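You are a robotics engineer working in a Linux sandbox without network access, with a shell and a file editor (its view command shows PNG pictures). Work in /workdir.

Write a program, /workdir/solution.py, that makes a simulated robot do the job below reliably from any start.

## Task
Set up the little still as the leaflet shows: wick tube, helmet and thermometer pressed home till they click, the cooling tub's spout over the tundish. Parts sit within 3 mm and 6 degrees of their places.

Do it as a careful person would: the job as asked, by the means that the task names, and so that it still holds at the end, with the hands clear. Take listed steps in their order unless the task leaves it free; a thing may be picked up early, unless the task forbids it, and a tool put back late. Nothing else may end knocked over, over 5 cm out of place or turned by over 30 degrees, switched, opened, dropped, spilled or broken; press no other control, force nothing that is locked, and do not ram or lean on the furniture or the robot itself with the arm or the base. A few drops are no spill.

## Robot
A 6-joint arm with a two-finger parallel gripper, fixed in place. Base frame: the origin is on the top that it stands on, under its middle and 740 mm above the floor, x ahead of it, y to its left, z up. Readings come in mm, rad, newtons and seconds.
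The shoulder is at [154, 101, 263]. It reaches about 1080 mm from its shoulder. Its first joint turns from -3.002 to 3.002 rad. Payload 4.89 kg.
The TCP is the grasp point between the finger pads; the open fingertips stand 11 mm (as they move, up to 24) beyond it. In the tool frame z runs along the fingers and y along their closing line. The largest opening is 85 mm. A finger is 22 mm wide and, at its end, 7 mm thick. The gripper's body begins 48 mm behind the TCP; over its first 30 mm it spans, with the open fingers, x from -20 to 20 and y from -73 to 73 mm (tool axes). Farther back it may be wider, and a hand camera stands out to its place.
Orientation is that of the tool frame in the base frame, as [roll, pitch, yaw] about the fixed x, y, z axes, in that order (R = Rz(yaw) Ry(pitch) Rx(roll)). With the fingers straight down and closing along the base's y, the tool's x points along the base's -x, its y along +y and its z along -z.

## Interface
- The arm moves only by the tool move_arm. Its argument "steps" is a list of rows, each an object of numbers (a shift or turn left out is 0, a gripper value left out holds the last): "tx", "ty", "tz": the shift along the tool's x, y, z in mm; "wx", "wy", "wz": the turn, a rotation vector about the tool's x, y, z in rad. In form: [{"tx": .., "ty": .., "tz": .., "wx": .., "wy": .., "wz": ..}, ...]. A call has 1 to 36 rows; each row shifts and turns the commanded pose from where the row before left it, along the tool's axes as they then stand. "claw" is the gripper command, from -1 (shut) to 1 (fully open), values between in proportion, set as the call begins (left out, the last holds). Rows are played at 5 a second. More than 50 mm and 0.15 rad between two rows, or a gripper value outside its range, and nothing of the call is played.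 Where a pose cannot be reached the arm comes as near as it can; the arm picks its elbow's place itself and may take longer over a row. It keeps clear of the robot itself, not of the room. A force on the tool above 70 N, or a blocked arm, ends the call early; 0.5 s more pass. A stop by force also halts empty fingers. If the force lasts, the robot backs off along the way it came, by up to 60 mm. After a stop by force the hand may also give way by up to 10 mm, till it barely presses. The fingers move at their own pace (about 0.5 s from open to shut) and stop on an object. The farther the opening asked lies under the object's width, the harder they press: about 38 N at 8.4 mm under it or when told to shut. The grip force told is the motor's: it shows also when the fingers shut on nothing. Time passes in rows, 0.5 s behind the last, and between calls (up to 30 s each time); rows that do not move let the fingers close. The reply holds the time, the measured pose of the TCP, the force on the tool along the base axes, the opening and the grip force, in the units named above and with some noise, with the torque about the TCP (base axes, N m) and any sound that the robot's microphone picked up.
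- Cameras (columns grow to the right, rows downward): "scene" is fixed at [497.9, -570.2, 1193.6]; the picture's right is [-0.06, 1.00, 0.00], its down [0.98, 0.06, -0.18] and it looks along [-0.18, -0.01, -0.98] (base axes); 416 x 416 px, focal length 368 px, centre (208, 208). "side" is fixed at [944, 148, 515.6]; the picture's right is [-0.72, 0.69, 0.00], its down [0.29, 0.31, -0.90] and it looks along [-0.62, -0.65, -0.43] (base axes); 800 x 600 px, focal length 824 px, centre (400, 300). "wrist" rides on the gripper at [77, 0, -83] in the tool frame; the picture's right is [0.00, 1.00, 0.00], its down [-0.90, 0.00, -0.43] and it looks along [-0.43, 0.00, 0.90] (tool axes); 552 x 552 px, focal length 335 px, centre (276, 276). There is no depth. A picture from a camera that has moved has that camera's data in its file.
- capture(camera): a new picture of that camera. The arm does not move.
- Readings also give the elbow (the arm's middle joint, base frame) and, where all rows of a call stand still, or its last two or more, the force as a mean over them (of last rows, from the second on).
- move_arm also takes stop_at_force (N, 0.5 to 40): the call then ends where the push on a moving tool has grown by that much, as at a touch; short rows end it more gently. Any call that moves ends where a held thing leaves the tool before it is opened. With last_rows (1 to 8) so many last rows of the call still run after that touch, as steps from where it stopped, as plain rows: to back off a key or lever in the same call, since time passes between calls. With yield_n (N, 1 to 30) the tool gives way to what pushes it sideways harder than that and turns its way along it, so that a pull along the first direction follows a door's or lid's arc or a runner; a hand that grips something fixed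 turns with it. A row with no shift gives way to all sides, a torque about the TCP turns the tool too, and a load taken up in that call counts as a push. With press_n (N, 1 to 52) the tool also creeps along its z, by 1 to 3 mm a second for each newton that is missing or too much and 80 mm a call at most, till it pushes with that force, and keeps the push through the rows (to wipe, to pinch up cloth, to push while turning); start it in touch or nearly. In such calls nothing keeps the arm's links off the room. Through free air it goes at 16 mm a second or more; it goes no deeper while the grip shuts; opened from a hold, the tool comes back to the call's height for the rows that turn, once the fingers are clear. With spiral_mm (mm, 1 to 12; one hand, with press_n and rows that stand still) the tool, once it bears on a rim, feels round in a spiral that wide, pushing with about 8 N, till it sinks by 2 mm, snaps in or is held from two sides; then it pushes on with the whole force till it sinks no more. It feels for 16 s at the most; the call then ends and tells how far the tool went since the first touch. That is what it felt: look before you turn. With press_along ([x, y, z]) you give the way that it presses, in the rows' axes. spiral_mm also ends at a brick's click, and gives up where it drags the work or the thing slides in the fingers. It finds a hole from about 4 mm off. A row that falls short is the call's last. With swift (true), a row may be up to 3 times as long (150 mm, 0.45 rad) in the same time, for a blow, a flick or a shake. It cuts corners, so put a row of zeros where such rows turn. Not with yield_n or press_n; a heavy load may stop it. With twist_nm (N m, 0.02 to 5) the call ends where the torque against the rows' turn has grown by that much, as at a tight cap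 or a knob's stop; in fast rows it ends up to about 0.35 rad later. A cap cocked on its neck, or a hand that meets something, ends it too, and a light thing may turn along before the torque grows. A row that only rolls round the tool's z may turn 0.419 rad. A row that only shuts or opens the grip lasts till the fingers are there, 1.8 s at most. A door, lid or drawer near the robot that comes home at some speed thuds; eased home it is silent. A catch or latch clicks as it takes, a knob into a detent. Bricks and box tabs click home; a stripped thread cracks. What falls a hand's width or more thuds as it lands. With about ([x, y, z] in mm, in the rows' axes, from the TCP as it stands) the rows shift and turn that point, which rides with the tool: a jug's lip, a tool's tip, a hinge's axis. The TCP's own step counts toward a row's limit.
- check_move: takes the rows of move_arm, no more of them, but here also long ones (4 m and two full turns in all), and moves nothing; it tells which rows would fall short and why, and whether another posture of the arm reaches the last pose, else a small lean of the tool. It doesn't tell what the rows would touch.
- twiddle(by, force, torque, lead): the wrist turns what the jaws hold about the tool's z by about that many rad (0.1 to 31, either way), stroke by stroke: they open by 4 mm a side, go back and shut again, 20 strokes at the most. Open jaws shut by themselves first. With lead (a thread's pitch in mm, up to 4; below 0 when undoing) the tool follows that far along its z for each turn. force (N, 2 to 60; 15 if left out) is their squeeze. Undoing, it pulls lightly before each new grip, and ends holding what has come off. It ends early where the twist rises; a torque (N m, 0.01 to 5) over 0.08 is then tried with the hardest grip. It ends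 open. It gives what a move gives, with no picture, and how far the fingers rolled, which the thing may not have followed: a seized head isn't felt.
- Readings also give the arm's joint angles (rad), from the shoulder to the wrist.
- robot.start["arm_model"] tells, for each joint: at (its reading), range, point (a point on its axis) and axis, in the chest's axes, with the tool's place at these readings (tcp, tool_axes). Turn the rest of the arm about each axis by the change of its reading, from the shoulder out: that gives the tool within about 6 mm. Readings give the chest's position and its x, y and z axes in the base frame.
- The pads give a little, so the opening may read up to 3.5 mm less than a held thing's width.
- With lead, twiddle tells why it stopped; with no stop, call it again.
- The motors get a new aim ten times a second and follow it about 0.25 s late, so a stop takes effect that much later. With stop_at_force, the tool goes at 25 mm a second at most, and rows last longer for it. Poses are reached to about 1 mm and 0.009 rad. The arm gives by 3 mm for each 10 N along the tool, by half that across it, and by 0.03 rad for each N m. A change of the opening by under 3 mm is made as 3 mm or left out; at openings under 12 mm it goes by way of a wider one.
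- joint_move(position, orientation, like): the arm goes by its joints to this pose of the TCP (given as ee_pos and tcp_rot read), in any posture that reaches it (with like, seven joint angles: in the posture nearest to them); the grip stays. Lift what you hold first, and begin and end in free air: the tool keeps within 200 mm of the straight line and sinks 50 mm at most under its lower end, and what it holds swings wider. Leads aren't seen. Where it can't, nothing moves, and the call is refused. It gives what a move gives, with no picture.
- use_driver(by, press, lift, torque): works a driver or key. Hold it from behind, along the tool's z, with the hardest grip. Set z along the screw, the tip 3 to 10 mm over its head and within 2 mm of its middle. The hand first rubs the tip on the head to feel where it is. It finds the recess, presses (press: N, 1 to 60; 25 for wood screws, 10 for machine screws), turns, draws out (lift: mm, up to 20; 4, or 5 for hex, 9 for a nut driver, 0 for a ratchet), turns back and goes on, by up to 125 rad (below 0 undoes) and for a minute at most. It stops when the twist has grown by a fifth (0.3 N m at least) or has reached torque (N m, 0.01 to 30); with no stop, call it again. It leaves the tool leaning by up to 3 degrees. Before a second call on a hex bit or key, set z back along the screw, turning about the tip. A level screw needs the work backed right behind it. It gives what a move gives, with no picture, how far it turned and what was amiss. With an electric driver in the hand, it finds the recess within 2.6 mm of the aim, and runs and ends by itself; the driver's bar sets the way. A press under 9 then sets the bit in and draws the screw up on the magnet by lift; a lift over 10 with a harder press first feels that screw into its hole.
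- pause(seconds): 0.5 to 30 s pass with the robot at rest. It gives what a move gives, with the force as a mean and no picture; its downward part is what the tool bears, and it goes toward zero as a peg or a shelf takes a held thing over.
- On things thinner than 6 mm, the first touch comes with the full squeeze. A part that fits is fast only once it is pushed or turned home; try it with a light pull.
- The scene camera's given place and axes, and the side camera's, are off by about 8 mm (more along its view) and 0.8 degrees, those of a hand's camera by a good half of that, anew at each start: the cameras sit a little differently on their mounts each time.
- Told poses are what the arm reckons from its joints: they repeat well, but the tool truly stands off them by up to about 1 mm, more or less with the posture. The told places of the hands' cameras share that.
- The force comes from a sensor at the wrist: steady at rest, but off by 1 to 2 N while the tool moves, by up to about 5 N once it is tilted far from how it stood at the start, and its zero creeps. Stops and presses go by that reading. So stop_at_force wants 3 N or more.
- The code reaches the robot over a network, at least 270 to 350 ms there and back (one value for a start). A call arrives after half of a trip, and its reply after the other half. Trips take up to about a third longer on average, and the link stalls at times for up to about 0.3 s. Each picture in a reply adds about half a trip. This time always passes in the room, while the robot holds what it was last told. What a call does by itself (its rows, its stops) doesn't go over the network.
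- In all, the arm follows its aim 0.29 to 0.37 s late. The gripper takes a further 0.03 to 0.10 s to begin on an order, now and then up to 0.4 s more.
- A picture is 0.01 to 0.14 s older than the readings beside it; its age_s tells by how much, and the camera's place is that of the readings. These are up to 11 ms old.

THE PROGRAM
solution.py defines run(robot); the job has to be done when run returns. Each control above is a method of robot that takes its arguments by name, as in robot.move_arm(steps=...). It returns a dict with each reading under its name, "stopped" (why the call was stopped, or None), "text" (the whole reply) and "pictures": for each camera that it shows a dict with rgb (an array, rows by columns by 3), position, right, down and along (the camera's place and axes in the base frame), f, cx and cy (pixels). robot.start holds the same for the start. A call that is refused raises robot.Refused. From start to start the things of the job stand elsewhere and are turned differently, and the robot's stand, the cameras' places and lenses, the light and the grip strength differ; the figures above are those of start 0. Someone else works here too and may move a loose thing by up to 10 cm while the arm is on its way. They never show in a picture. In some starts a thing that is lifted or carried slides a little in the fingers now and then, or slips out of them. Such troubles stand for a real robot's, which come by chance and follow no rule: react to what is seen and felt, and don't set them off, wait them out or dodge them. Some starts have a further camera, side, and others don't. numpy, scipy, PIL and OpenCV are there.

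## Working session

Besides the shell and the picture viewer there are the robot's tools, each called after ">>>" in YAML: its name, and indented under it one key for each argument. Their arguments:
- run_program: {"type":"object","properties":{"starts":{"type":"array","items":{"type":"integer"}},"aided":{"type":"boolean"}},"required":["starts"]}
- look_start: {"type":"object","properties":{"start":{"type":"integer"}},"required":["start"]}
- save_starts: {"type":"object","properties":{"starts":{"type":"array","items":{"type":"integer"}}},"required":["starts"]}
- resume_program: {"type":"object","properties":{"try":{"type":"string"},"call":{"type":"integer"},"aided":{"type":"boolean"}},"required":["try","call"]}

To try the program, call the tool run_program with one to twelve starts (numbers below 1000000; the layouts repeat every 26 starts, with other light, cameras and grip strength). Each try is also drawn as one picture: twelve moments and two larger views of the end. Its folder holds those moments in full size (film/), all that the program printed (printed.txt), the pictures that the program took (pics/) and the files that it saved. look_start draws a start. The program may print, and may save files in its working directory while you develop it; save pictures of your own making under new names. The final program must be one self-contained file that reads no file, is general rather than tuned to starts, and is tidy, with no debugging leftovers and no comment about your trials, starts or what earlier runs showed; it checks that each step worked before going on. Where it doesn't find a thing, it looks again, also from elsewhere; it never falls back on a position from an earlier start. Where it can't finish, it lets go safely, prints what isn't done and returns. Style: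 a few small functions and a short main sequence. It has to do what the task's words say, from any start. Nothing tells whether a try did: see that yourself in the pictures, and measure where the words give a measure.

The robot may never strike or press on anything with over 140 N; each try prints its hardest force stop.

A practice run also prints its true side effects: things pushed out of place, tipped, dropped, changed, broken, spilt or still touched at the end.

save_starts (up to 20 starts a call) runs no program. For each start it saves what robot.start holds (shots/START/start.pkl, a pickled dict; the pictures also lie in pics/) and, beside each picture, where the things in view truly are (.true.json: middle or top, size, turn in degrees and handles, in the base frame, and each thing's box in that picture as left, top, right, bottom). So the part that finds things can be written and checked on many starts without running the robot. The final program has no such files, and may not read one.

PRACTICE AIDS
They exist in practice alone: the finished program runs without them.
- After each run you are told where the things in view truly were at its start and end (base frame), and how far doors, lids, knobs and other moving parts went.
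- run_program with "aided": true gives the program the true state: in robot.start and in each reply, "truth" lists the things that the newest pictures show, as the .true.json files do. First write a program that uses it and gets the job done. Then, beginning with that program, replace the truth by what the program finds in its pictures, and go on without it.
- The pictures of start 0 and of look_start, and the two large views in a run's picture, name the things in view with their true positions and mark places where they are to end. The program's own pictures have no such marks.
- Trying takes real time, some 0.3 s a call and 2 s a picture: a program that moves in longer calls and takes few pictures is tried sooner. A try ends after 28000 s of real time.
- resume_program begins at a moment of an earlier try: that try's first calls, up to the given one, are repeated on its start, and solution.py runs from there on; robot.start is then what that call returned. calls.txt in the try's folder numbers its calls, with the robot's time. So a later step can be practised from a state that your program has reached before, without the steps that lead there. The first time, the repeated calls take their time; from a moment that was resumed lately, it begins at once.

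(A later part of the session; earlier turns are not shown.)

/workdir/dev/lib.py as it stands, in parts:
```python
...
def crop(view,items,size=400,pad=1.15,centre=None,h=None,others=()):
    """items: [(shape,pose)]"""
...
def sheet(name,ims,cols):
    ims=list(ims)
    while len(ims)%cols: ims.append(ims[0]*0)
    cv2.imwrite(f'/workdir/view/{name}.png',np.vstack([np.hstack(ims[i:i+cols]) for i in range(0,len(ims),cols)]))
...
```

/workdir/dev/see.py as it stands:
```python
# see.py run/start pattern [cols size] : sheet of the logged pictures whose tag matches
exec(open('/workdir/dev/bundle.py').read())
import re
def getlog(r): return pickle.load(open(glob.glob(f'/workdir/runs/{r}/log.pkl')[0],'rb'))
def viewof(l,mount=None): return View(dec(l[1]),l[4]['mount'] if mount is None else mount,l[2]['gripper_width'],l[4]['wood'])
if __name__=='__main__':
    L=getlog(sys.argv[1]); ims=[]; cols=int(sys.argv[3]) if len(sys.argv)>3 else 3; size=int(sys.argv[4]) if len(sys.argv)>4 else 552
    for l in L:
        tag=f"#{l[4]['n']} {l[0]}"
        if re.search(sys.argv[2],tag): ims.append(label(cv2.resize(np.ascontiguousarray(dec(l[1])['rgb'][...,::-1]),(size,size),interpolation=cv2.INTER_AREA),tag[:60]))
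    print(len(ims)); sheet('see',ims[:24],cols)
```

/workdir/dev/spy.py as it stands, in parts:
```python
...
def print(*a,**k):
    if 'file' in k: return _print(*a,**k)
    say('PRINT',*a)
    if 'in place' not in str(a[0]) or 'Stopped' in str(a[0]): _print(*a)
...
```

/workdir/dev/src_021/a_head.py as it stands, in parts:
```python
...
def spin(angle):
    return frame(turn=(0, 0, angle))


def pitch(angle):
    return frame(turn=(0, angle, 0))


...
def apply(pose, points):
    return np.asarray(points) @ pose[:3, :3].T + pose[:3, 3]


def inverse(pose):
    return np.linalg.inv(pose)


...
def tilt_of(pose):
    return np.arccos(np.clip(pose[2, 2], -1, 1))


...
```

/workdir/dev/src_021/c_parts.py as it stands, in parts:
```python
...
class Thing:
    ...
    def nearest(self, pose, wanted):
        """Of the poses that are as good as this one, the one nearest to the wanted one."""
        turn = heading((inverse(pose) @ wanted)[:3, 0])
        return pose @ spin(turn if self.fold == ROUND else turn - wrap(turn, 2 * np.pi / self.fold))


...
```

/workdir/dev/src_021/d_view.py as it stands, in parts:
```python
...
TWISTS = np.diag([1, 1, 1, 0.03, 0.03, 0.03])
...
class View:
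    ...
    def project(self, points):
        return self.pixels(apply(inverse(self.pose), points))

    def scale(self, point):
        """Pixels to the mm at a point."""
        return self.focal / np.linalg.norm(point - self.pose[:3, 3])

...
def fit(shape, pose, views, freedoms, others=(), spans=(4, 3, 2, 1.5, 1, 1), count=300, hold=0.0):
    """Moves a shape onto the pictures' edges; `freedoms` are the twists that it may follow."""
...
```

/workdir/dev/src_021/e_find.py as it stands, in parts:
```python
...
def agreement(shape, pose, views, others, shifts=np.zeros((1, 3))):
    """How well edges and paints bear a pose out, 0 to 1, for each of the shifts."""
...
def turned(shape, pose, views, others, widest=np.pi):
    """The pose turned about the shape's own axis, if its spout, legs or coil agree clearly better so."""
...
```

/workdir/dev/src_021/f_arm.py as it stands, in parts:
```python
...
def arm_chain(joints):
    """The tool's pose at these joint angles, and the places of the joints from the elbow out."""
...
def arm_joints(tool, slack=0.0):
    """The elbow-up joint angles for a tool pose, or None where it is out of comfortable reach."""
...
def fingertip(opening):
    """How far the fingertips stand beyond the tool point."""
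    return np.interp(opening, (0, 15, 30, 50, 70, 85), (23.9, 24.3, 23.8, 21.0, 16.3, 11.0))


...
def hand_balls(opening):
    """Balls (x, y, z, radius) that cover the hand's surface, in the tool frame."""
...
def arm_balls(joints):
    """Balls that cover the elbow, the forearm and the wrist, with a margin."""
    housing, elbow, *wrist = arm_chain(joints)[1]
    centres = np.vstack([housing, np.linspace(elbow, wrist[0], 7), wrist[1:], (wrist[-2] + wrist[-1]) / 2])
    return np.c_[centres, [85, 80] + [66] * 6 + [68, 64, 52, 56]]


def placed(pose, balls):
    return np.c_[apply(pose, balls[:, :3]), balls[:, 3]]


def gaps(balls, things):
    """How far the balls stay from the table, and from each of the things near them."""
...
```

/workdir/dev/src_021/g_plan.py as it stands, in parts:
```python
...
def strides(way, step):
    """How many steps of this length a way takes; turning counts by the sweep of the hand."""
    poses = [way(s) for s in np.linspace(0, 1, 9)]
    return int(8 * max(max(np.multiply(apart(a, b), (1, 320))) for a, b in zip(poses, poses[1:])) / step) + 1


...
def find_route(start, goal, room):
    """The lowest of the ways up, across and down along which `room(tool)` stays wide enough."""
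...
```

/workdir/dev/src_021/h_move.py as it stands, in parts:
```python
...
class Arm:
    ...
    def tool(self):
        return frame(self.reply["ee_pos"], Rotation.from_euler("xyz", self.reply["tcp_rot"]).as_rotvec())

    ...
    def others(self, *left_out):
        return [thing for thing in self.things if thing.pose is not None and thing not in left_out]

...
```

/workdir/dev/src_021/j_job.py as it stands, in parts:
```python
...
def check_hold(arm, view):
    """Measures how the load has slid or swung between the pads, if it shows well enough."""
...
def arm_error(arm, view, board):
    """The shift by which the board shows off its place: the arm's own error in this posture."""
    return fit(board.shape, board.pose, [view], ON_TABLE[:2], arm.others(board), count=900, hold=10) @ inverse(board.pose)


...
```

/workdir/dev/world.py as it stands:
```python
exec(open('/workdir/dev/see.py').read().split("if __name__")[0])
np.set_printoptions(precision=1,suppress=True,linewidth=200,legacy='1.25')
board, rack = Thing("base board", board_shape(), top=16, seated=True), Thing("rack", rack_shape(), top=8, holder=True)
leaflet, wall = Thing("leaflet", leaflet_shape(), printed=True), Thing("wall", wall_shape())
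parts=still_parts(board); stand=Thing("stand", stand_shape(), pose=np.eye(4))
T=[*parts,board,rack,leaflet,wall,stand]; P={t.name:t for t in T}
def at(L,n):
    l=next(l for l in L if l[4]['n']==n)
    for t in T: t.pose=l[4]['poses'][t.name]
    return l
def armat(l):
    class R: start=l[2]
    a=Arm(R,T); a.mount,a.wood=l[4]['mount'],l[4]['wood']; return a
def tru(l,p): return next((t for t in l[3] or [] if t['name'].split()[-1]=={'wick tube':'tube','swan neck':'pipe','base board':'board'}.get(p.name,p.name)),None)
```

View /workdir/runs/022_start101/film.png

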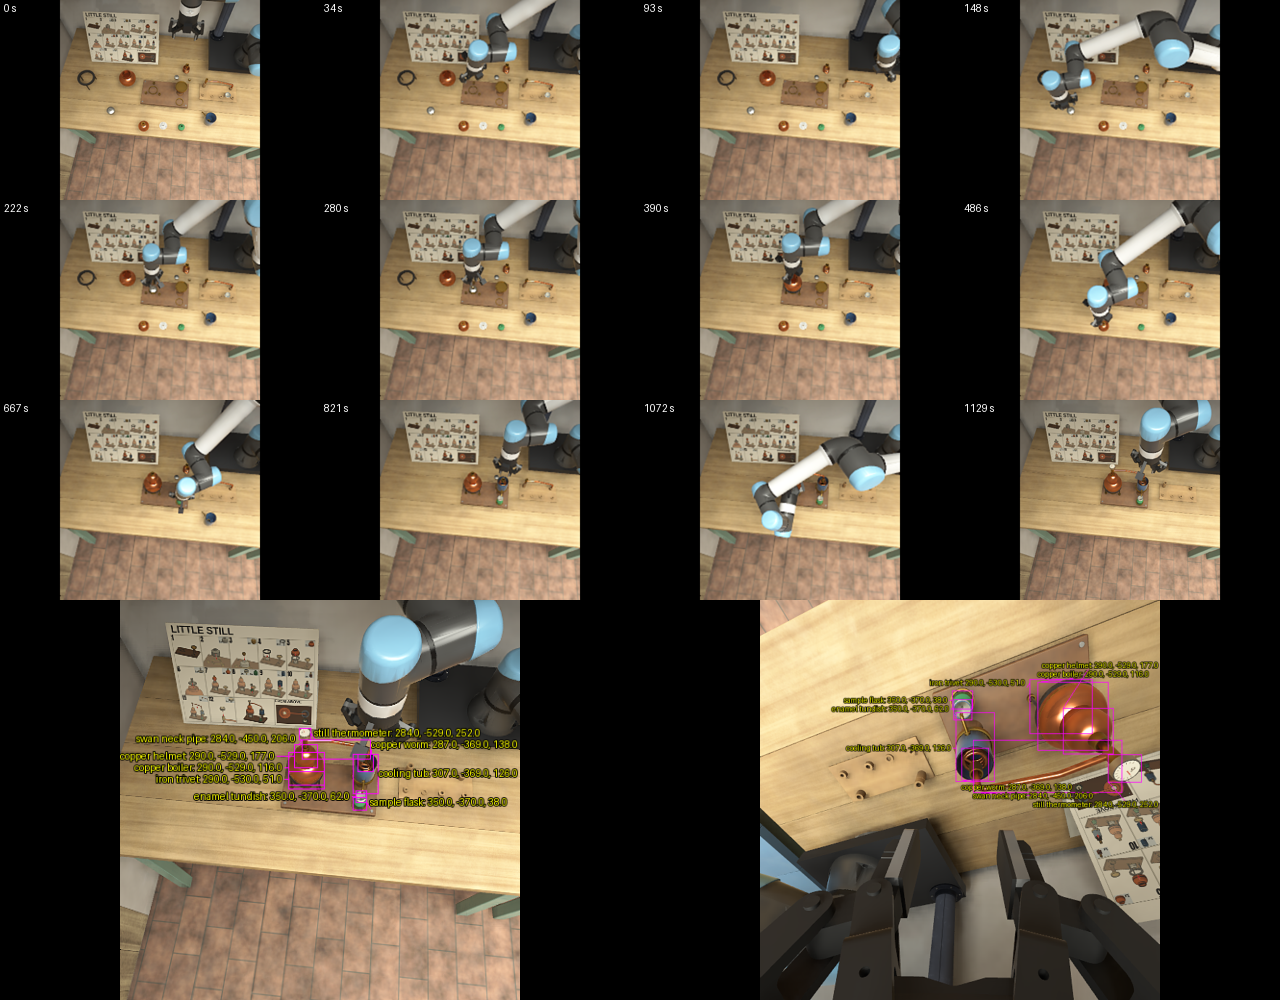

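```bash
cd /workdir && export OMP_NUM_THREADS=1 && python - <<'E'
exec(open('/workdir/dev/world.py').read())
np.set_printoptions(precision=2)
L=getlog('022_start101')
g=armat(at(L,538)).tool
l=at(L,533); a=armat(l); a.opening=l[2]['gripper_width']; print(a.opening)
for n in (515,533):
    ll=next(x for x in L if x[4]['n']==n); j=np.delete(ll[2]['joint angles'],2); t,ch=arm_chain(j); b=arm_balls(j); cam=np.array(ll[1]['position'])
    print(n,j,arm_joints(armat(ll).tool,0.1),'cam to balls',np.linalg.norm(b[:,:3]-cam,axis=1).round(0)); print(ch.round(0))
R=find_route(a.tool,g,a.room)
for w in R:
    print('way',strides(w,44))
    for s in np.linspace(0,1,13):
        t=w(s); j=arm_joints(t,0.1); print(t[:3,3].round(0),t[:3,2],j, f"{gaps(placed(t,hand_balls(41)),[P['thermometer'],P['swan neck']]).min():.0f} {gaps(arm_balls(j),[P['thermometer'],P['swan neck']]).min():.0f}")
E
```

```text
41.3
515 [-1.02  1.12  0.82 -0.1   2.54  0.39] [-1.02  1.12  0.82 -0.11  2.54  0.39] cam to balls [299. 276. 210. 146.  81.  25.  56. 119. 165. 177. 109. 141.]
[[ 377. -253.  449.]
 [ 267. -321.  449.]
 [ 459. -633.  310.]
 [ 567. -567.  310.]
 [ 543. -528.  221.]
 [ 464. -528.  242.]]
533 [-0.94  1.32  0.52 -0.15  2.47  0.33] [-0.94  1.32  0.52 -0.15  2.47  0.33] cam to balls [293. 271. 206. 141.  77.  22.  59. 123. 164. 177. 109. 142.]
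[[ 412. -253.  370.]
 [ 307. -329.  370.]
 [ 529. -635.  267.]
 [ 632. -561.  267.]
 [ 608. -528.  176.]
 [ 529. -528.  196.]]
way 1
[ 373. -529.  236.] [-0.97 -0.    0.25] [-0.94  1.32  0.52 -0.15  2.47  0.33] 25 25
[ 373. -529.  239.] [-0.97 -0.    0.25] [-0.94  1.31  0.52 -0.15  2.47  0.33] 25 25
[ 373. -529.  242.] [-0.97 -0.    0.25] [-0.94  1.31  0.52 -0.16  2.47  0.33] 25 25
[ 373. -529.  245.] [-0.97 -0.    0.25] [-0.94  1.31  0.52 -0.16  2.47  0.33] 25 25
[ 373. -529.  248.] [-0.97 -0.    0.25] [-0.94  1.3   0.52 -0.16  2.47  0.33] 25 25
[ 373. -529.  251.] [-0.97 -0.    0.25] [-0.94  1.3   0.52 -0.17  2.47  0.33] 25 25
[ 373. -529.  254.] [-0.97 -0.    0.25] [-0.94  1.29  0.52 -0.17  2.47  0.33] 25 25
[ 373. -529.  257.] [-0.97 -0.    0.25] [-0.94  1.29  0.52 -0.18  2.47  0.33] 25 25
[ 373. -529.  260.] [-0.97 -0.    0.25] [-0.94  1.29  0.52 -0.18  2.47  0.33] 25 25
[ 373. -529.  263.] [-0.97 -0.    0.25] [-0.94  1.28  0.52 -0.18  2.47  0.33] 25 25
[ 373. -529.  266.] [-0.97 -0.    0.25] [-0.94  1.28  0.51 -0.19  2.47  0.33] 25 25
[ 373. -529.  269.] [-0.97 -0.    0.25] [-0.94  1.28  0.51 -0.19  2.47  0.33] 25 25
[ 373. -529.  272.] [-0.97 -0.    0.25] [-0.94  1.28  0.51 -0.2   2.47  0.33] 25 25
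way 18
[ 373. -529.  272.] [-0.97 -0.    0.25] [-0.94  1.28  0.51 -0.2   2.47  0.33] 25 25
[ 353. -518.  283.] [-0.98  0.14  0.17] [-0.98  1.19  0.6  -0.04  2.4   0.33] 23 25
[ 335. -508.  291.] [-0.96  0.26  0.06] [-1.02  1.1   0.69  0.13  2.32  0.33] 18 25
[ 320. -499.  295.] [-0.93  0.37 -0.06] [-1.06  1.01  0.77  0.29  2.25  0.33] 21 25
[ 309. -492.  296.] [-0.87  0.46 -0.2 ] [-1.1   0.92  0.86  0.45  2.17  0.33] 22 25
[ 301. -488.  297.] [-0.79  0.51 -0.35] [-1.14  0.83  0.95  0.61  2.09  0.33] 23 25
[ 296. -488.  297.] [-0.69  0.53 -0.49] [-1.17  0.74  1.03  0.78  2.02  0.34] 22 25
[ 293. -491.  299.] [-0.58  0.52 -0.63] [-1.21  0.65  1.12  0.94  1.94  0.34] 24 25
[ 291. -498.  304.] [-0.46  0.47 -0.75] [-1.25  0.56  1.21  1.1   1.87  0.34] 19 372
[ 291. -507.  312.] [-0.34  0.39 -0.86] [-1.29  0.47  1.3   1.26  1.79  0.34] 16 397
[ 290. -517.  325.] [-0.22  0.28 -0.93] [-1.33  0.38  1.38  1.43  1.72  0.34] 25 423
[ 289. -528.  343.] [-0.1   0.15 -0.98] [-1.37  0.29  1.47  1.59  1.64  0.34] 25 448
[ 288. -537.  365.] [ 0.    0.01 -1.  ] [-1.4   0.2   1.56  1.75  1.57  0.34] 343 473
way 2
[ 288. -537.  365.] [ 0.    0.01 -1.  ] [-1.4   0.2   1.56  1.75  1.57  0.34] 343 473
[ 288. -537.  361.] [ 0.    0.01 -1.  ] [-1.4   0.2   1.57  1.76  1.57  0.34] 338 469
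[ 288. -537.  356.] [ 0.    0.01 -1.  ] [-1.4   0.2   1.58  1.77  1.57  0.34] 25 464
[ 288. -537.  352.] [ 0.    0.01 -1.  ] [-1.4   0.2   1.59  1.78  1.57  0.34] 25 460
[ 288. -537.  347.] [ 0.    0.01 -1.  ] [-1.4   0.21  1.59  1.8   1.57  0.34] 25 455
[ 288. -537.  343.] [ 0.    0.01 -1.  ] [-1.4   0.21  1.6   1.81  1.57  0.34] 25 451
[ 288. -537.  338.] [ 0.    0.01 -1.  ] [-1.4   0.21  1.61  1.82  1.57  0.34] 25 446
[ 288. -537.  334.] [ 0.    0.01 -1.  ] [-1.4   0.21  1.62  1.83  1.57  0.34] 25 442
[ 288. -537.  329.] [ 0.    0.01 -1.  ] [-1.4   0.22  1.63  1.84  1.57  0.34] 25 437
[ 288. -537.  325.] [ 0.    0.01 -1.  ] [-1.4   0.22  1.64  1.85  1.57  0.34] 25 433
[ 288. -537.  320.] [ 0.    0.01 -1.  ] [-1.4   0.22  1.64  1.86  1.57  0.34] 25 428
[ 288. -537.  316.] [ 0.    0.01 -1.  ] [-1.4   0.23  1.65  1.87  1.57  0.34] 24 424
[ 288. -537.  311.] [ 0.    0.01 -1.  ] [-1.4   0.23  1.66  1.88  1.57  0.34] 20 419
```

```bash
cd /workdir && python - <<'E'
import re,glob,collections
import numpy as np
D=collections.defaultdict(list)
for f in sorted(glob.glob('runs/01[789]*/trace.txt')+glob.glob('runs/02[12]*/trace.txt')):
    part=None
    for l in open(f):
        m=re.match(r'#\d+ == (.*?) \d',l)
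        if m: part=m[1]
        m=re.match(r'#(\d+) +check_hold (\S+) d \[(.*?)\] \[(.*?)\] err \[(.*?)\] tilt (\S+)/(\d+)',l)
        if m:
            D[part].append((f.split('/')[1],int(m[1]),float(m[2]),np.linalg.norm(np.array(m[3].split(),float)),np.linalg.norm(np.array(m[4].split(),float)),float(m[6]),int(m[7])))
for p,v in D.items():
    print(p,len(v),' '.join(f"{r[0][2:].replace('_start','_')}#{r[1]}:s{r[2]:.2f},d{r[3]:.1f},r{r[4]:.1f},{r[5]}/{r[6]}" for r in v if r[4]>2 or r[6]>2 or r[2]<0.2))
E
```

```text
burner 35 
wick tube 35 
trivet 37 8_16#154:s0.38,d1.8,r0.4,0.3/3
boiler 35 
sieve 35 
helmet 35 
flask 35 
tundish 36 7_8#340:s0.13,d0.0,r0.0,0.3/1 8_8#423:s0.13,d0.0,r0.0,0.7/2 9_2#396:s0.08,d0.0,r0.0,0.0/3 2_86#471:s0.03,d0.0,r0.0,0.3/0
tub 36 
worm 37 7_29#421:s0.26,d6.0,r0.1,0.2/4 7_29#477:s0.35,d6.6,r4.9,5.2/4 7_48#429:s-0.03,d0.0,r0.0,0.3/0 7_8#449:s0.28,d0.1,r0.0,0.5/3 2_100#437:s-0.02,d0.0,r0.0,0.7/0 2_82#508:s0.19,d1.2,r0.4,0.5/0
swan neck 35 7_45#556:s0.54,d0.1,r0.2,0.8/6 9_38#430:s0.65,d0.1,r0.2,0.1/3
thermometer 34 7_45#592:s0.76,d1.6,r5.0,5.6/1 8_24#469:s0.81,d1.4,r5.2,4.6/0 2_101#515:s-0.01,d0.0,r0.0,0.1/0 2_97#473:s0.70,d1.6,r5.5,5.3/0
```

```bash
cd /workdir && export OMP_NUM_THREADS=1 && cat dev/ch.py; sed -n 1,60p dev/see.py; grep -A12 "^def crop\|^def sheet" dev/lib.py
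```

```text
# ch.py runs... : check_hold on the logged carry views, against the truth
exec(open('/workdir/dev/world.py').read())
for r in sys.argv[1:]:
    L=getlog(r); out=[]
    for l in L:
        if 'aim' in l[0] and l[4]['load']:
            at(L,l[4]['n']); arm=armat(l); p=P[l[4]['load']]; arm.load=p; arm.opening=l[2]['gripper_width']; arm.in_hand=inverse(arm.tool)@p.pose
            b=p.pose; t=tru(l,p); check_hold(arm,viewof(l)); d,a=apart(b,p.pose)
            if t and (d>1.2 or a>0.035 or abs(np.degrees(tilt_of(p.pose))-t['tilt'])>2.5 or abs(p.middle[2]-t['centre'][2])>1.6): out.append(f"{p.name[:5]} d{d:.1f} a{np.degrees(a):.0f} e{(p.middle-t['centre']).round(1)} t{np.degrees(tilt_of(p.pose)):.0f}/{t['tilt']}")
    print(r,' | '.join(out),flush=True)
# see.py run/start pattern [cols size] : sheet of the logged pictures whose tag matches
exec(open('/workdir/dev/bundle.py').read())
import re
def getlog(r): return pickle.load(open(glob.glob(f'/workdir/runs/{r}/log.pkl')[0],'rb'))
def viewof(l,mount=None): return View(dec(l[1]),l[4]['mount'] if mount is None else mount,l[2]['gripper_width'],l[4]['wood'])
if __name__=='__main__':
    L=getlog(sys.argv[1]); ims=[]; cols=int(sys.argv[3]) if len(sys.argv)>3 else 3; size=int(sys.argv[4]) if len(sys.argv)>4 else 552
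    for l in L:
        tag=f"#{l[4]['n']} {l[0]}"
        if re.search(sys.argv[2],tag): ims.append(label(cv2.resize(np.ascontiguousarray(dec(l[1])['rgb'][...,::-1]),(size,size),interpolation=cv2.INTER_AREA),tag[:60]))
    print(len(ims)); sheet('see',ims[:24],cols)
def crop(view,items,size=400,pad=1.15,centre=None,h=None,others=()):
    """items: [(shape,pose)]"""
    sh,po=items[0] if items else (None,None)
    c=view.project(apply(po,sh.middle)) if centre is None else np.array(centre,float)
    if h is None: h=max(12,sh.reach*view.scale(apply(po,sh.middle))*pad)
    k=size/2/h
    M=np.array([[k,0,size/2-k*c[0]],[0,k,size/2-k*c[1]]])
    im=np.ascontiguousarray(cv2.warpAffine(view.rgb,M,(size,size),flags=cv2.INTER_CUBIC)[...,::-1])
    for sh,po in items:
        pts,_=view.outline(sh,po,others,int(300+sh.reach*4))
        for u in (view.project(pts)-c)*k+size/2: cv2.circle(im,tuple(np.round(u).astype(int)),1,(255,255,0),-1 if size>300 else 0) if size>300 else cv2.line(im,tuple(np.round(u).astype(int)),tuple(np.round(u).astype(int)),(255,255,0))
    return im
def sheet(name,ims,cols):
    ims=list(ims)
    while len(ims)%cols: ims.append(ims[0]*0)
    cv2.imwrite(f'/workdir/view/{name}.png',np.vstack([np.hstack(ims[i:i+cols]) for i in range(0,len(ims),cols)]))
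def label(im,t): cv2.putText(im,t,(3,14),0,0.45,(0,0,0),3); cv2.putText(im,t,(3,14),0,0.45,(0,255,255),1); return im
```

```bash
cd /workdir && export OMP_NUM_THREADS=1 && python - <<'E'
exec(open('/workdir/dev/world.py').read())
ims=[]
for r,n in (('017_start45',592),('018_start24',469),('022_start97',473)):
    L=getlog(r); l=at(L,n); arm=armat(l); p=P['thermometer']; arm.load=p; arm.opening=l[2]['gripper_width']; arm.in_hand=inverse(arm.tool)@p.pose
    v=viewof(l); b=p.pose; ims.append(crop(v,[(p.shape,b)],300,1.5))
    t=fit(p.shape,b,[v],TWISTS[:3],count=500,hold=10); ims.append(crop(v,[(p.shape,t)],300,1.5))
    check_hold(arm,v); ims.append(crop(v,[(p.shape,p.pose)],300,1.5)); ims.append(crop(v,[],300,centre=v.project(p.middle),h=1.5*p.shape.reach*v.scale(p.middle)))
    print(r,[round(agreement(p.shape,x,[v],[])[0],2) for x in (b,t,p.pose)],(t-b)[:3,3],(p.pose-b)[:3,3])
sheet('see',ims,4)
E
```

```text
017_start45 [0.62, 0.76, 0.7] [-0.5 -0.1  0.5] [ 0.  -0.  -0.3]
018_start24 [0.55, 0.89, 0.71] [-0.2 -0.7  0.3] [-0.1 -0.  -0.4]
022_start97 [0.28, 0.74, 0.71] [-0.6  0.6  0. ] [ 0.7 -1.3 -0.5]
```

View /workdir/view/see.png

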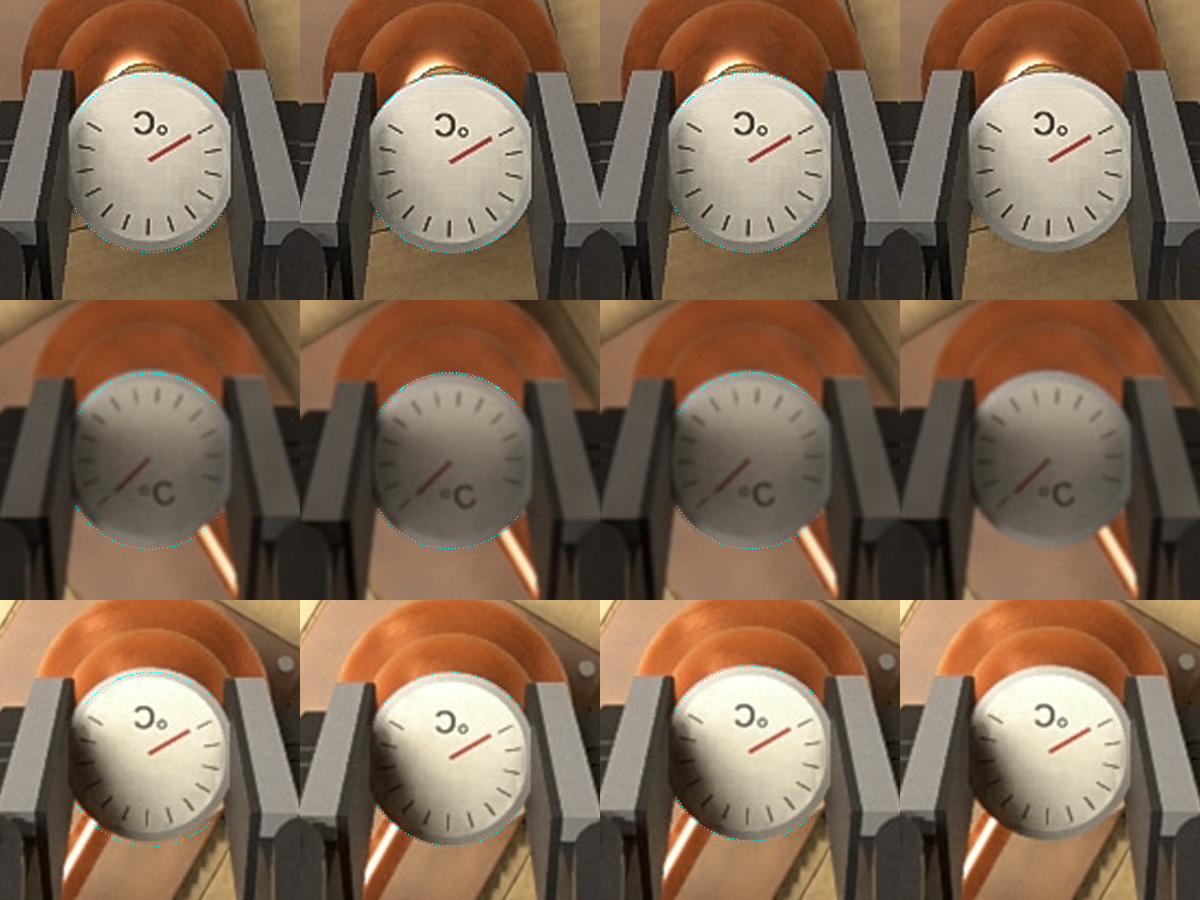

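```bash
cd /workdir
sed -n '/#101 /,/#180 /p' runs/022_start86/trace.txt | cut -c1-190 | head -40; sed -n '/== tundish/,/== tub/p' runs/022_start86/trace.txt | cut -c1-170; sed -n '/== worm/,/== swan/p' runs/022_start81/trace.txt | cut -c1-170
```

```text
#101    TRUTH MOVED tube [505.0, -46.0, 10.0] [424.0, -25.0, 9.0] 141
#101   lose_moved LOST ['wick tube']
#101   take TROUBLE something has been moved
#101 PRINT wick tube: something has been moved
#102   let_go 
#109   jogged 0.47 -> 0.47 tilt 141 -> 141 at [423.3 -24.9   9.2]
#109   identify found [] missing ['wick tube']
#109   jogged 0.47 -> 0.47 tilt 141 -> 141 at [423.3 -24.9   9.2]
#109   identify found [('wick tube', 0.47)] missing []
#109   find_nearby wick tube err [-0.7  0.1  0.2] tilt 140.9/141
#109   search wick tube err [-0.7  0.1  0.2] tilt 140.9/141
#113   misfit burner 0.22 score 0.60 d [-0.6 -0.2  0.4] err [-0.2 -0.3 -0.1] tilt 0.1/0
#113   recheck 
#121   jogged 0.62 -> 0.62 tilt 141 -> 141 at [423.2 -25.2   9.9]
#121   study wick tube err [-0.8 -0.2  0.9] tilt 140.7/141
#121 == wick tube 404.3 try 1 err [-0.8 -0.2  0.9] tilt 140.7/141
#121   plan_move None
#121   plan_regrip cost 19.7 lean 66/26 to [ 485.5 -105.4   28.4] tilt 49 64s
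#126   locate 0.37 moved [0.3 0.1 0. ] err [-0.5 -0.2  0.9] tilt 140.7/141
#132   locate 0.48 moved [-0.   0.1 -0.2] err [-0.5  0.   0.8] tilt 140.3/141
#137    MOVE wick tube:jaws<grip<take ['claw'] wrist_force: [2.2, 0.6, 0.1] | gripper_width: 0.0 | stopped in row 3: the held thing left the tool
#137   take TROUBLE the jaws did not take it
#137 PRINT wick tube: the jaws did not take it
#139   let_go 
#139   find_nearby TROUBLE there is no free way
#143    TRUTH MOVED tube [424.0, -25.0, 9.0] [333.0, -178.0, 8.0] 90
#145   misfit burner 0.21 score 0.63 d [-0.6 -0.2  0.4] err [-0.2 -0.3 -0.1] tilt 0.1/0
#145   recheck 
#152   jogged -0.00 -> -0.00 tilt 140 -> 140 at [422.8 -25.1   9.8]
#152   study wick tube none
#160   jogged 0.34 -> 0.42 tilt 49 -> 38 at [ 362.3 -201.1   11.3]
#160   identify found [] missing ['wick tube']
#160   jogged 0.29 -> 0.42 tilt 49 -> 29 at [ 361.9 -201.8   12. ]
#160   identify found [] missing ['wick tube']
#166   jogged 0.41 -> 0.41 tilt 90 -> 90 at [ 333.1 -178.     8.9]
#166   identify found [('wick tube', 0.41)] missing []
#166   find_nearby wick tube err [ 0.1 -0.   0.9] tilt 90.2/90 12s
#166   search wick tube err [ 0.1 -0.   0.9] tilt 90.2/90 12s
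#172   misfit burner 0.20 score 0.64 d [-0.6 -0.1  0.2] err [-0.2 -0.2 -0.3] tilt 0.3/0
#172   recheck 
#449 == tundish 1178.0 try 0 err [ 0.2 -0.5  0.2] tilt 59.9/60
#449   plan_move cost 15.1 w 30 lift 29 lean 13/60 at [ 216.4 -299.7   35.7] 24s
#453   locate 0.49 moved [ 0.1 -0.   0. ] err [ 0.6 -0.5  0.2] tilt 59.9/60
#459   locate 0.36 moved [ 0.1  0.1 -0.1] err [ 0.6 -0.4  0.1] tilt 59.9/60
#465   locate 0.33 moved [ 0.6 -0.   0. ] err [ 0.1 -0.4  0.1] tilt 59.9/60
#466   take width 30.0 F [ 0.2 -1.4 -2.4]
#471   check_hold 0.03 d [0. 0. 0.] [0. 0. 0.] err [ 0.   0.5 -1.7] tilt 0.3/0
#471   sighted flask [-0.4 -0. ] + [-0.5  0.1]
#476   lower True [-0.1  0.2  0.6] F [ 0.2 -0.1  0.2]
#478   press clicked False sank [ 1.3 -0.1 -1.3] calls 2 F [1.7 3.4 9.7]
#482   seat True [ 0.2 -0.  -0.4] F [1.6 0.8 4.3]
#489   misfit tundish 1.24 score 0.54 d [ 1.   0.1 -0.4] err [ 1.3 -0.7 -0.8] tilt 5.0/3
#489 PRINT tundish: it does not sit right
#490   let_go 
#497   find_nearby tundish err [ 1.3 -0.7 -0.8] tilt 5.0/3
#502   misfit flask 0.20 score 0.78 d [-0.2 -0.6  0.1] err [ 0.2 -0.6  0.1] tilt 0.4/0
#502   recheck 
#509   jogged 0.47 -> 0.62 tilt 5 -> 3 at [ 349.4 -370.4   63.4]
#509   study tundish err [ 0.4 -0.4  1.4] tilt 3.4/3
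#509 == tundish 1348.4 try 1 err [ 0.4 -0.4  1.4] tilt 3.4/3
#509   plan_move cost 2.6 w 30 lift 35 lean 3/0 at [ 348.8 -372.    90.6]
#512   locate 0.42 moved [-0.1 -0.2  0. ] err [ 0.2 -0.6  1.4] tilt 3.4/3
#518   locate 0.44 moved [-0.1  0.   0. ] err [ 0.1 -0.6  1.4] tilt 3.4/3
#524   locate 0.38 moved [ 0.4 -1.2  0. ] err [ 0.5 -0.8  0.4] tilt 3.4/3
#525   take width 30.0 F [ 0.3 -0.9 -1.6]
#527   check_hold 0.45 d [ 0.  -0.1  0. ] [0.1 0.1 0. ] err [ 0.3 -0.9  0.4] tilt 0.4/2
#527   sighted flask [ 0.1 -0.5] + [ 0.  -0.2]
#532   lower True [-0.1 -0.5  1.7] F [0.2 0.7 2.2]
#534   press clicked False sank [ 0.1  0.2 -0.2] calls 2 F [-1.2  3.2 12.6]
#538   seat True [0.1 0.2 1. ] F [-0.9  0.1  3.5]
#544   misfit tundish 0.38 score 0.59 d [ 0.4 -0.3  1.1] err [0.6 0.  0.7] tilt 0.6/1
#544   sighted tundish [0. 0.] + [-0.7 -0. ]
#544 PRINT tundish: in place
#544 == tub 1407.6 try 0 err [ 1.  -0.4  0. ] tilt 0.0/0 yaw 0.2
#399 == worm 879.4 try 0 err [ 0.6 -0.2  0.8] tilt 30.0/30
#399   plan_move cost 6.2 w 20.4 lift 14 lean 7/30 at [ 217.6 -369.6   85.4]
#402   locate 0.43 moved [-0.2 -0.3  0. ] err [ 0.5 -0.4  0.8] tilt 30.0/30
#408   locate 0.48 moved [-0.2  0.2 -0.1] err [ 0.5 -0.2  0.8] tilt 29.9/30
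#414   locate 0.39 moved [0.4 0.3 0. ] err [ 0.9 -0.9 -0.2] tilt 29.9/30
#415   take width 20.0 F [ 1.2  1.  -2. ]
#421   check_hold 0.35 d [ 0.6 -0.1  0.3] [0.  0.5 0. ] err [0.  0.6 0.5] tilt 0.5/0
#421   sighted tub [-0.3 -0.2] + [-0.2 -0. ]
#427   lower True [0.5 0.9 0.7] F [-0.1 -0.5  1.2]
#429   press clicked False sank [ 0.4  0.  -0.1] calls 2 F [-0.5  1.5  9.9]
#434   seat True [-0.   0.3  0.5] F [0.5 1.5 4. ]
#439   misfit worm inf score 0.16 d [-0.4 -0.2  0. ] err [1.6 1.1 0. ] tilt 1.1/4
#439 PRINT worm: it does not sit right
#440   let_go 
#448   find_nearby worm err [1.6 1.1 0. ] tilt 1.1/4
#452   misfit tub 0.05 score 0.52 d [0.  0.  0.1] err [ 0.1 -0.5  0.1] tilt 0.1/0 yaw -0.1
#457   misfit tundish 0.18 score 0.72 d [ 0.3 -0.4  0.5] err [ 0.5 -0.3  0.1] tilt 0.5/0
#457   recheck 
#466   jogged 0.30 -> 0.43 tilt 1 -> 4 at [ 288.4 -472.7  138.4]
#466   study worm err [ 0.4 -0.7  0.4] tilt 4.3/4
#466 == worm 1040.5 try 1 err [ 0.4 -0.7  0.4] tilt 4.3/4
#466   plan_move cost 3.9 w 20.4 lift 59 lean 4/0 at [ 286.3 -476.   190.4]
#469   locate 0.42 moved [ 0.3 -0.2  0. ] err [ 0.7 -0.8  0.4] tilt 4.3/4
#475   locate 0.38 moved [ 0.1 -0.   0. ] err [ 0.8 -0.8  0.4] tilt 4.3/4
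#481   locate 0.36 moved [ 0.7 -0.4  0. ] err [ 0.4 -0.3  0.4] tilt 4.3/4
#482   take width 19.6 F [ 0.6  0.8 -1.8]
#485   check_hold 0.35 d [-0.3 -0.3  0. ] [ 0.2 -0.2 -0. ] err [ 0.1 -0.5  0.4] tilt 0.2/1
#485   sighted tub [-0.1  0.1] + [0.1 0. ]
#490   lower True [ 0.8 -0.8  0.5] F [ 0.5 -0.4  1.7]
#492   press clicked False sank [ 0.   0.  -0.1] calls 2 F [ 0.4  0.3 11.7]
#496   seat True [ 0.3 -0.1  0.4] F [ 1.2 -1.7  4.3]
#501   misfit worm 0.34 score 0.37 d [ 0.6  0.8 -0.1] err [ 0.6 -0.9 -0.1] tilt 0.6/0
#501   sighted worm [0. 0.] + [0.1 0.1]
#501 PRINT worm: in place
#501 == swan neck 1117.2 try 0 err [ 0.9 -1.1 -0.7] tilt 0.0/0 yaw -0.0
```

```bash
cd /workdir && export OMP_NUM_THREADS=1 && python - <<'E'
exec(open('/workdir/dev/world.py').read())
np.set_printoptions(precision=2)
L=getlog('022_start86'); ims=[]; p=P['wick tube']
for n in (126,132):
    l=at(L,n); v=viewof(l); ims.append(crop(v,[(p.shape,p.pose)],400,3))
arm=armat(l); g=inverse(arm.tool)@p.pose
print('line in tool',apply(g,[(0,0,4.8),(0,0,9.8),(0,0,14.8)]),'tip',fingertip(16),fingertip(29), 'tool z',arm.tool[:3,2],'y',arm.tool[:3,1])
for w in (29,16): print(w,gaps(placed(arm.tool,hand_balls(w)),[]))
sheet('see',ims,2)
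E
sed -n '132,138p' runs/022_start86/calls.txt
```

```text
line in tool [[ 0.76 -0.11 24.15]
 [-4.07 -0.09 22.84]
 [-8.89 -0.07 21.52]] tip 24.266666666666666 23.833333333333336 tool z [-0.69 -0.6  -0.41] y [-0.67  0.74  0.04]
29 [3.14]
16 [3.21]
132 457.2 s capture
133 458.8 s move_arm
134 460.2 s move_arm
135 461.6 s move_arm
136 462.9 s move_arm
137 464.2 s move_arm
138 466.0 s move_arm
```

View /workdir/view/see.png

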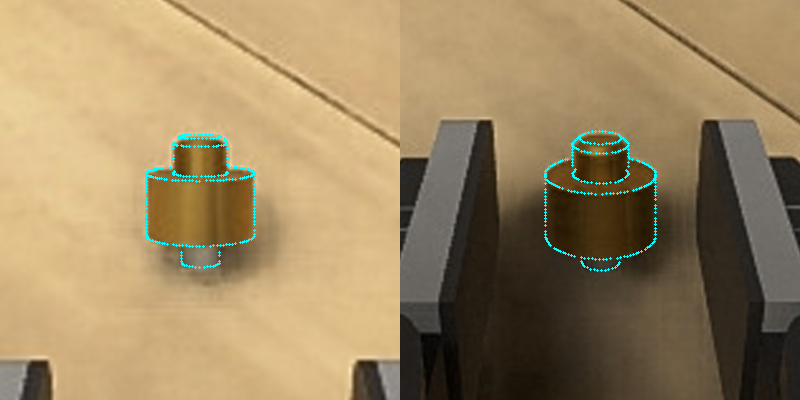

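```bash
cd /workdir && cat dev/plan2.py dev/resume.py; python - <<'E'
import re,glob
import numpy as np
for name in ('thermometer','swan neck','worm'):
    v=[]
    for f in sorted(glob.glob('runs/01[789]*/trace.txt')+glob.glob('runs/02[12]*/trace.txt')):
        for l in open(f):
            m=re.match(r'#(\d+) +misfit '+name+r' (\S+) score (\S+) d \[(.*?)\] err \[(.*?)\] tilt (\S+)/(\d+)',l)
            if m: v.append(f"{m[2]}({np.hypot(*np.array(m[4].split(),float)[:2]):.1f},{m[6]}/{m[7]})")
    print(name,' '.join(v))
E
```

```text
# plan2.py run part-names... : planner on each rest pose at random places
exec(open('/workdir/dev/world.py').read())
L=getlog(sys.argv[1]); l=next(l for l in L if l[0].startswith('burner')); del L
rng=np.random.default_rng(int(sys.argv[2])); N=int(sys.argv[3])
for name in sys.argv[4:]:
    p=next(q for q in parts if q.name.startswith(name)); ways={}
    for w in rests(p.shape):
        if sag(p.shape,-w[2,:3],0.13)[1]<0.3: ways.setdefault(round(np.degrees(tilt_of(w))/10),[]).append(w)
    for key,ws in sorted(ways.items()):
      for rep in range(N):
        if key==0: continue
        for t in T: t.pose=l[4]['poses'][t.name]
        arm=armat(l); places=[q.middle*(1,1,0) for q in parts if q.pose is not None]+[board.pose[:3,3]]
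        spots=np.array([a+s*(b-a) for a,b in itertools.permutations(places,2) for s in (0,.25,.5)])
        for q in parts[:parts.index(p)]: q.pose=q.home
        start=p.middle*(1,1,0)
        while True:
            s=rng.uniform(); at_=start*(1-s)+s*p.home[:3,3]*(1,1,0)+np.r_[rng.normal(size=2)*50,0]
            p.pose=frame(at_)@spin(rng.uniform(0,6.28))@ws[rng.integers(len(ws))]
            g=gaps(load_balls(p.shape,p.pose),arm.others(p))
            if len(g)<2 or g[1:].min()>5: break
        out=[f"{p.name[:6]} r{np.hypot(at_[0]-60,at_[1]):.0f}"]; here=arm.tool
        for k in range(4):
            t0=time.time(); th=arm.others(p); pl=plan_move(p,p.likenesses(p.home),p.entry,th,arm.awkwardness); re=pl is None
            if re:
                try: pl=plan_regrip(p,spots,th,arm.awkwardness)
                except Trouble: out.append(f't{np.degrees(tilt_of(p.pose)):.0f} NONE {time.time()-t0:.0f}s'); break
            t1=time.time(); arm.opening=min(pl.width+PLAY,WIDE); r0=find_route(here,backed(pl.pick,HOVER),arm.room)
            arm.load,arm.in_hand,arm.opening=p,inverse(pl.pick)@p.pose,pl.width
            r1=find_route(raised(pl.pick,pl.lift),raised(pl.drop,20 if re else p.entry+ABOVE),arm.room); arm.load=None
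            tl=np.degrees(tilt_of(p.pose)); p.pose=pl.drop@arm.in_hand; here=backed(pl.drop,HOVER); mid=np.degrees(tilt_of(p.pose))
            if re:
                d=-p.pose[2,:3]
                for _ in range(25): d=sag(p.shape,d,0.1)[0]
                ax=np.cross(p.pose[:3,:3]@d,-UP); q=frame(turn=unit(ax)*np.arccos(np.clip(-(p.pose[:3,:3]@d)[2],-1,1)))@p.pose
                p.pose=frame((p.middle-apply(q,p.shape.middle))*(1,1,0)-UP*apply(q,p.shape.hull)[:,2].min())@q
            out.append(f"t{tl:.0f}{'->%d/%d'%(mid,np.degrees(tilt_of(p.pose))) if re else ' home'} c{pl.cost:.0f} {np.degrees(np.pi-tilt_of(pl.pick)):.0f}/{np.degrees(np.pi-tilt_of(pl.drop)):.0f} {'X0' if r0 is None else ''}{'X1' if r1 is None else ''} {t1-t0:.0f}+{time.time()-t1:.0f}s")
            if not re: break
        print(' | '.join(out),flush=True)

def restore(robot,run_,n):
    L=pickle.load(open(f'/workdir/runs/{run_}/log.pkl','rb')); st=next(l for l in L if l[4]['n']>n)[4]; del L
    board, rack = Thing("base board", board_shape(), top=16), Thing("rack", rack_shape(), top=8)
    leaflet, wall = Thing("leaflet", leaflet_shape(), printed=True), Thing("wall", wall_shape())
    parts = still_parts(board)
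    arm = Arm(robot, [*parts, board, rack, leaflet, wall, Thing("stand", stand_shape(), pose=np.eye(4))])
    for t in arm.things: t.pose=st['poses'][t.name]
    arm.mount,arm.wood,arm.opening=st['mount'],st['wood'],robot.start['gripper_width']; S.n=n
    if st['load']: arm.load=next(p for p in parts if p.name==st['load']); arm.in_hand=inverse(arm.tool)@arm.load.pose
    return arm,board,parts
def carry_on(run_,n,first,last):
    def go(robot):
        arm,board,parts=restore(robot,run_,n); names=[p.name for p in parts]
        for p in parts[:names.index(first)]: p.seated=True
        assemble(arm,parts[:names.index(last)+1],board)
    return go
thermometer 1.75(0.7,7.0/0) 0.18(0.6,0.6/0) 2.06(1.3,8.2/1) 1.60(1.6,6.4/0) 1.84(2.2,7.4/2) 1.31(0.7,5.2/1) 1.85(0.9,7.4/1) 0.36(0.2,1.5/1) 0.39(1.2,1.1/0) 0.51(0.3,2.1/0) 0.55(0.5,2.2/0) 0.32(0.8,1.3/0) 0.40(1.2,1.1/3) 0.34(0.4,1.4/0) 0.69(1.6,2.8/1) 1.51(0.4,6.1/1) 0.23(0.6,0.1/1) 0.26(0.1,1.0/1) 2.23(0.9,9.0/0) 0.13(0.4,0.1/0) inf(0.6,2.4/6) 2.12(1.1,8.5/1) 0.30(0.8,1.2/0) 0.34(0.4,1.4/1) 0.84(0.5,3.4/1) 0.40(0.5,1.6/1) 0.16(0.3,0.5/0) 3.09(2.4,12.4/7)
swan neck 0.31(0.4,1.1/0) 0.19(0.6,0.3/0) 0.33(0.9,0.8/0) 0.28(0.8,0.8/0) 0.28(0.8,1.0/0) 0.23(0.7,0.4/0) 0.29(0.2,0.3/0) 0.23(0.7,0.3/0) 0.44(1.3,0.5/0) 0.27(0.9,0.6/0) 0.18(0.6,0.7/0) 0.14(0.4,0.3/0) 0.19(0.4,0.7/0) 0.33(0.7,1.3/0) 0.19(0.5,0.5/0) 0.14(0.4,0.3/0) 0.11(0.3,0.3/0) 0.17(0.5,0.5/0) 0.24(0.7,0.6/0) 0.32(1.0,0.7/0) 0.27(0.4,1.1/0) 0.24(0.8,0.4/0) 0.23(0.7,0.2/0) 0.24(0.7,0.2/0) 0.52(1.6,0.4/0) 0.17(0.5,0.2/0) 0.17(0.5,0.3/0) 0.40(1.0,1.6/0)
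worm 0.24(0.7,0.1/0) 0.23(0.7,0.3/0) 0.26(0.8,0.4/0) 0.42(1.3,1.3/0) 0.58(0.7,2.3/0) 0.27(0.4,1.1/0) 0.22(0.4,0.9/0) 0.64(0.8,2.6/3) 0.27(0.6,0.5/0) 0.46(0.8,1.9/0) 0.34(1.1,0.1/0) 0.23(0.7,0.4/0) 0.08(0.2,0.3/0) 0.34(1.0,0.3/0) 0.18(0.3,0.7/0) 0.26(0.8,1.0/0) 0.28(0.8,0.2/0) 0.32(0.7,1.3/0) 0.08(0.1,0.3/0) 0.26(0.8,1.0/0) 0.37(0.7,1.5/0) 0.15(0.4,0.6/0) inf(0.4,1.1/4) 0.34(1.0,0.6/0) 0.36(0.8,1.0/0) 0.65(1.0,2.6/0) 0.24(0.7,0.1/0) 0.17(0.4,0.4/0) 0.17(0.5,0.4/0) 0.45(0.9,1.8/5)
```

```bash
cd /workdir && export OMP_NUM_THREADS=1 OPENBLAS_NUM_THREADS=1 && cat > dev/mf.py <<'E'
# mf.py names runs... : lean measurement in misfit: plain fit vs fits from several leans
exec(open('/workdir/dev/world.py').read())
names=sys.argv[1].split(','); R={}
for r in sys.argv[2:]:
    L=getlog(r)
    for i,l in enumerate(L):
        nm=l[0].split(':')[0]
        if l[0].endswith('misfit') and L[i-1][0]==nm+':' and any(nm.startswith(x) for x in names):
            at(L,l[4]['n']); arm=armat(l); p=P[nm]; V=[viewof(L[i-1]),viewof(l)]; others=arm.others(p); home=p.nearest(p.home,p.pose)
            for v in V: v.told=inverse(arm_error(arm,v,board))@v.told
            up=turned(p.shape,home,V,others); F=lambda q:fit(p.shape,q,V,TWISTS,others,spans=(4,3,3,2,2,1.5,1.5,1,1,1),count=500,hold=(3,3,3,.3,.3,3))
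            a=F(up); S=lambda q:agreement(p.shape,q,V,others)[0]
            b=max([F(up@spin(t)@pitch(0.07)@spin(-t)) for t in np.arange(6)*np.pi/3],key=S)
            c=lambda q:np.linalg.norm((apply(q,p.crown)-apply(home,p.crown))[:2])
            t=tru(l,p); R.setdefault(nm,[]).append((r[2:].replace('start',''),t['tilt'],S(a),np.degrees(tilt_of(a)),c(a),S(b),np.degrees(tilt_of(b)),c(b)))
for nm,v in R.items():
    print(nm,len(v),'median score',np.median([x[2] for x in v]).round(2),'max crown',max(x[4] for x in v if x[1]<2).round(1))
    for x in v:
        if x[1]>1 or x[5]>x[2]+0.03: print('   %s true %d | %.2f t%.1f c%.1f | %.2f t%.1f c%.1f'%x)
E
R=$(ls runs | grep -E '^0(1[789]|2[12])'); A=$(echo "$R" | awk 'NR%2'); B=$(echo "$R" | awk 'NR%2==0')
(timeout 570 python dev/mf.py worm,tundish,swan,sieve $A > /tmp/a.txt 2>&1 & timeout 570 python dev/mf.py worm,tundish,swan,sieve $B > /tmp/b.txt 2>&1; wait); cat /tmp/a.txt /tmp/b.txt
```

```text
sieve 14 median score 0.6 max crown 1.2
tundish 15 median score 0.65 max crown 1.2
   8_21 true 2 | 0.70 t2.2 c0.2 | 0.70 t2.3 c0.2
   8_8 true 2 | 0.56 t3.3 c0.1 | 0.56 t3.3 c0.1
   2_86 true 3 | 0.53 t3.2 c0.6 | 0.54 t4.5 c0.6
worm 15 median score 0.33 max crown 2.0
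   8_21 true 0 | 0.31 t1.4 c2.0 | 0.36 t0.8 c1.9
   8_8 true 3 | 0.21 t3.4 c2.8 | 0.37 t3.1 c5.6
   2_81 true 4 | 0.21 t0.3 c0.7 | 0.30 t3.8 c5.5
   2_86 true 0 | 0.32 t2.6 c1.9 | 0.37 t0.2 c1.9
   2_97 true 5 | 0.24 t1.8 c1.1 | 0.39 t3.8 c5.4
swan neck 14 median score 0.63 max crown 1.6
   9_52 true 0 | 0.62 t0.5 c0.8 | 0.65 t1.5 c0.8
   2_97 true 0 | 0.65 t1.6 c0.4 | 0.71 t1.1 c0.8
sieve 14 median score 0.62 max crown 1.0
tundish 14 median score 0.7 max crown 1.4
worm 14 median score 0.38 max crown 1.7
   8_24 true 0 | 0.32 t2.4 c1.7 | 0.35 t0.8 c1.9
swan neck 14 median score 0.63 max crown 1.9
   1_88 true 0 | 0.53 t0.9 c1.1 | 0.56 t2.5 c1.2
   2_90 true 0 | 0.68 t1.2 c1.9 | 0.72 t2.7 c1.8
```

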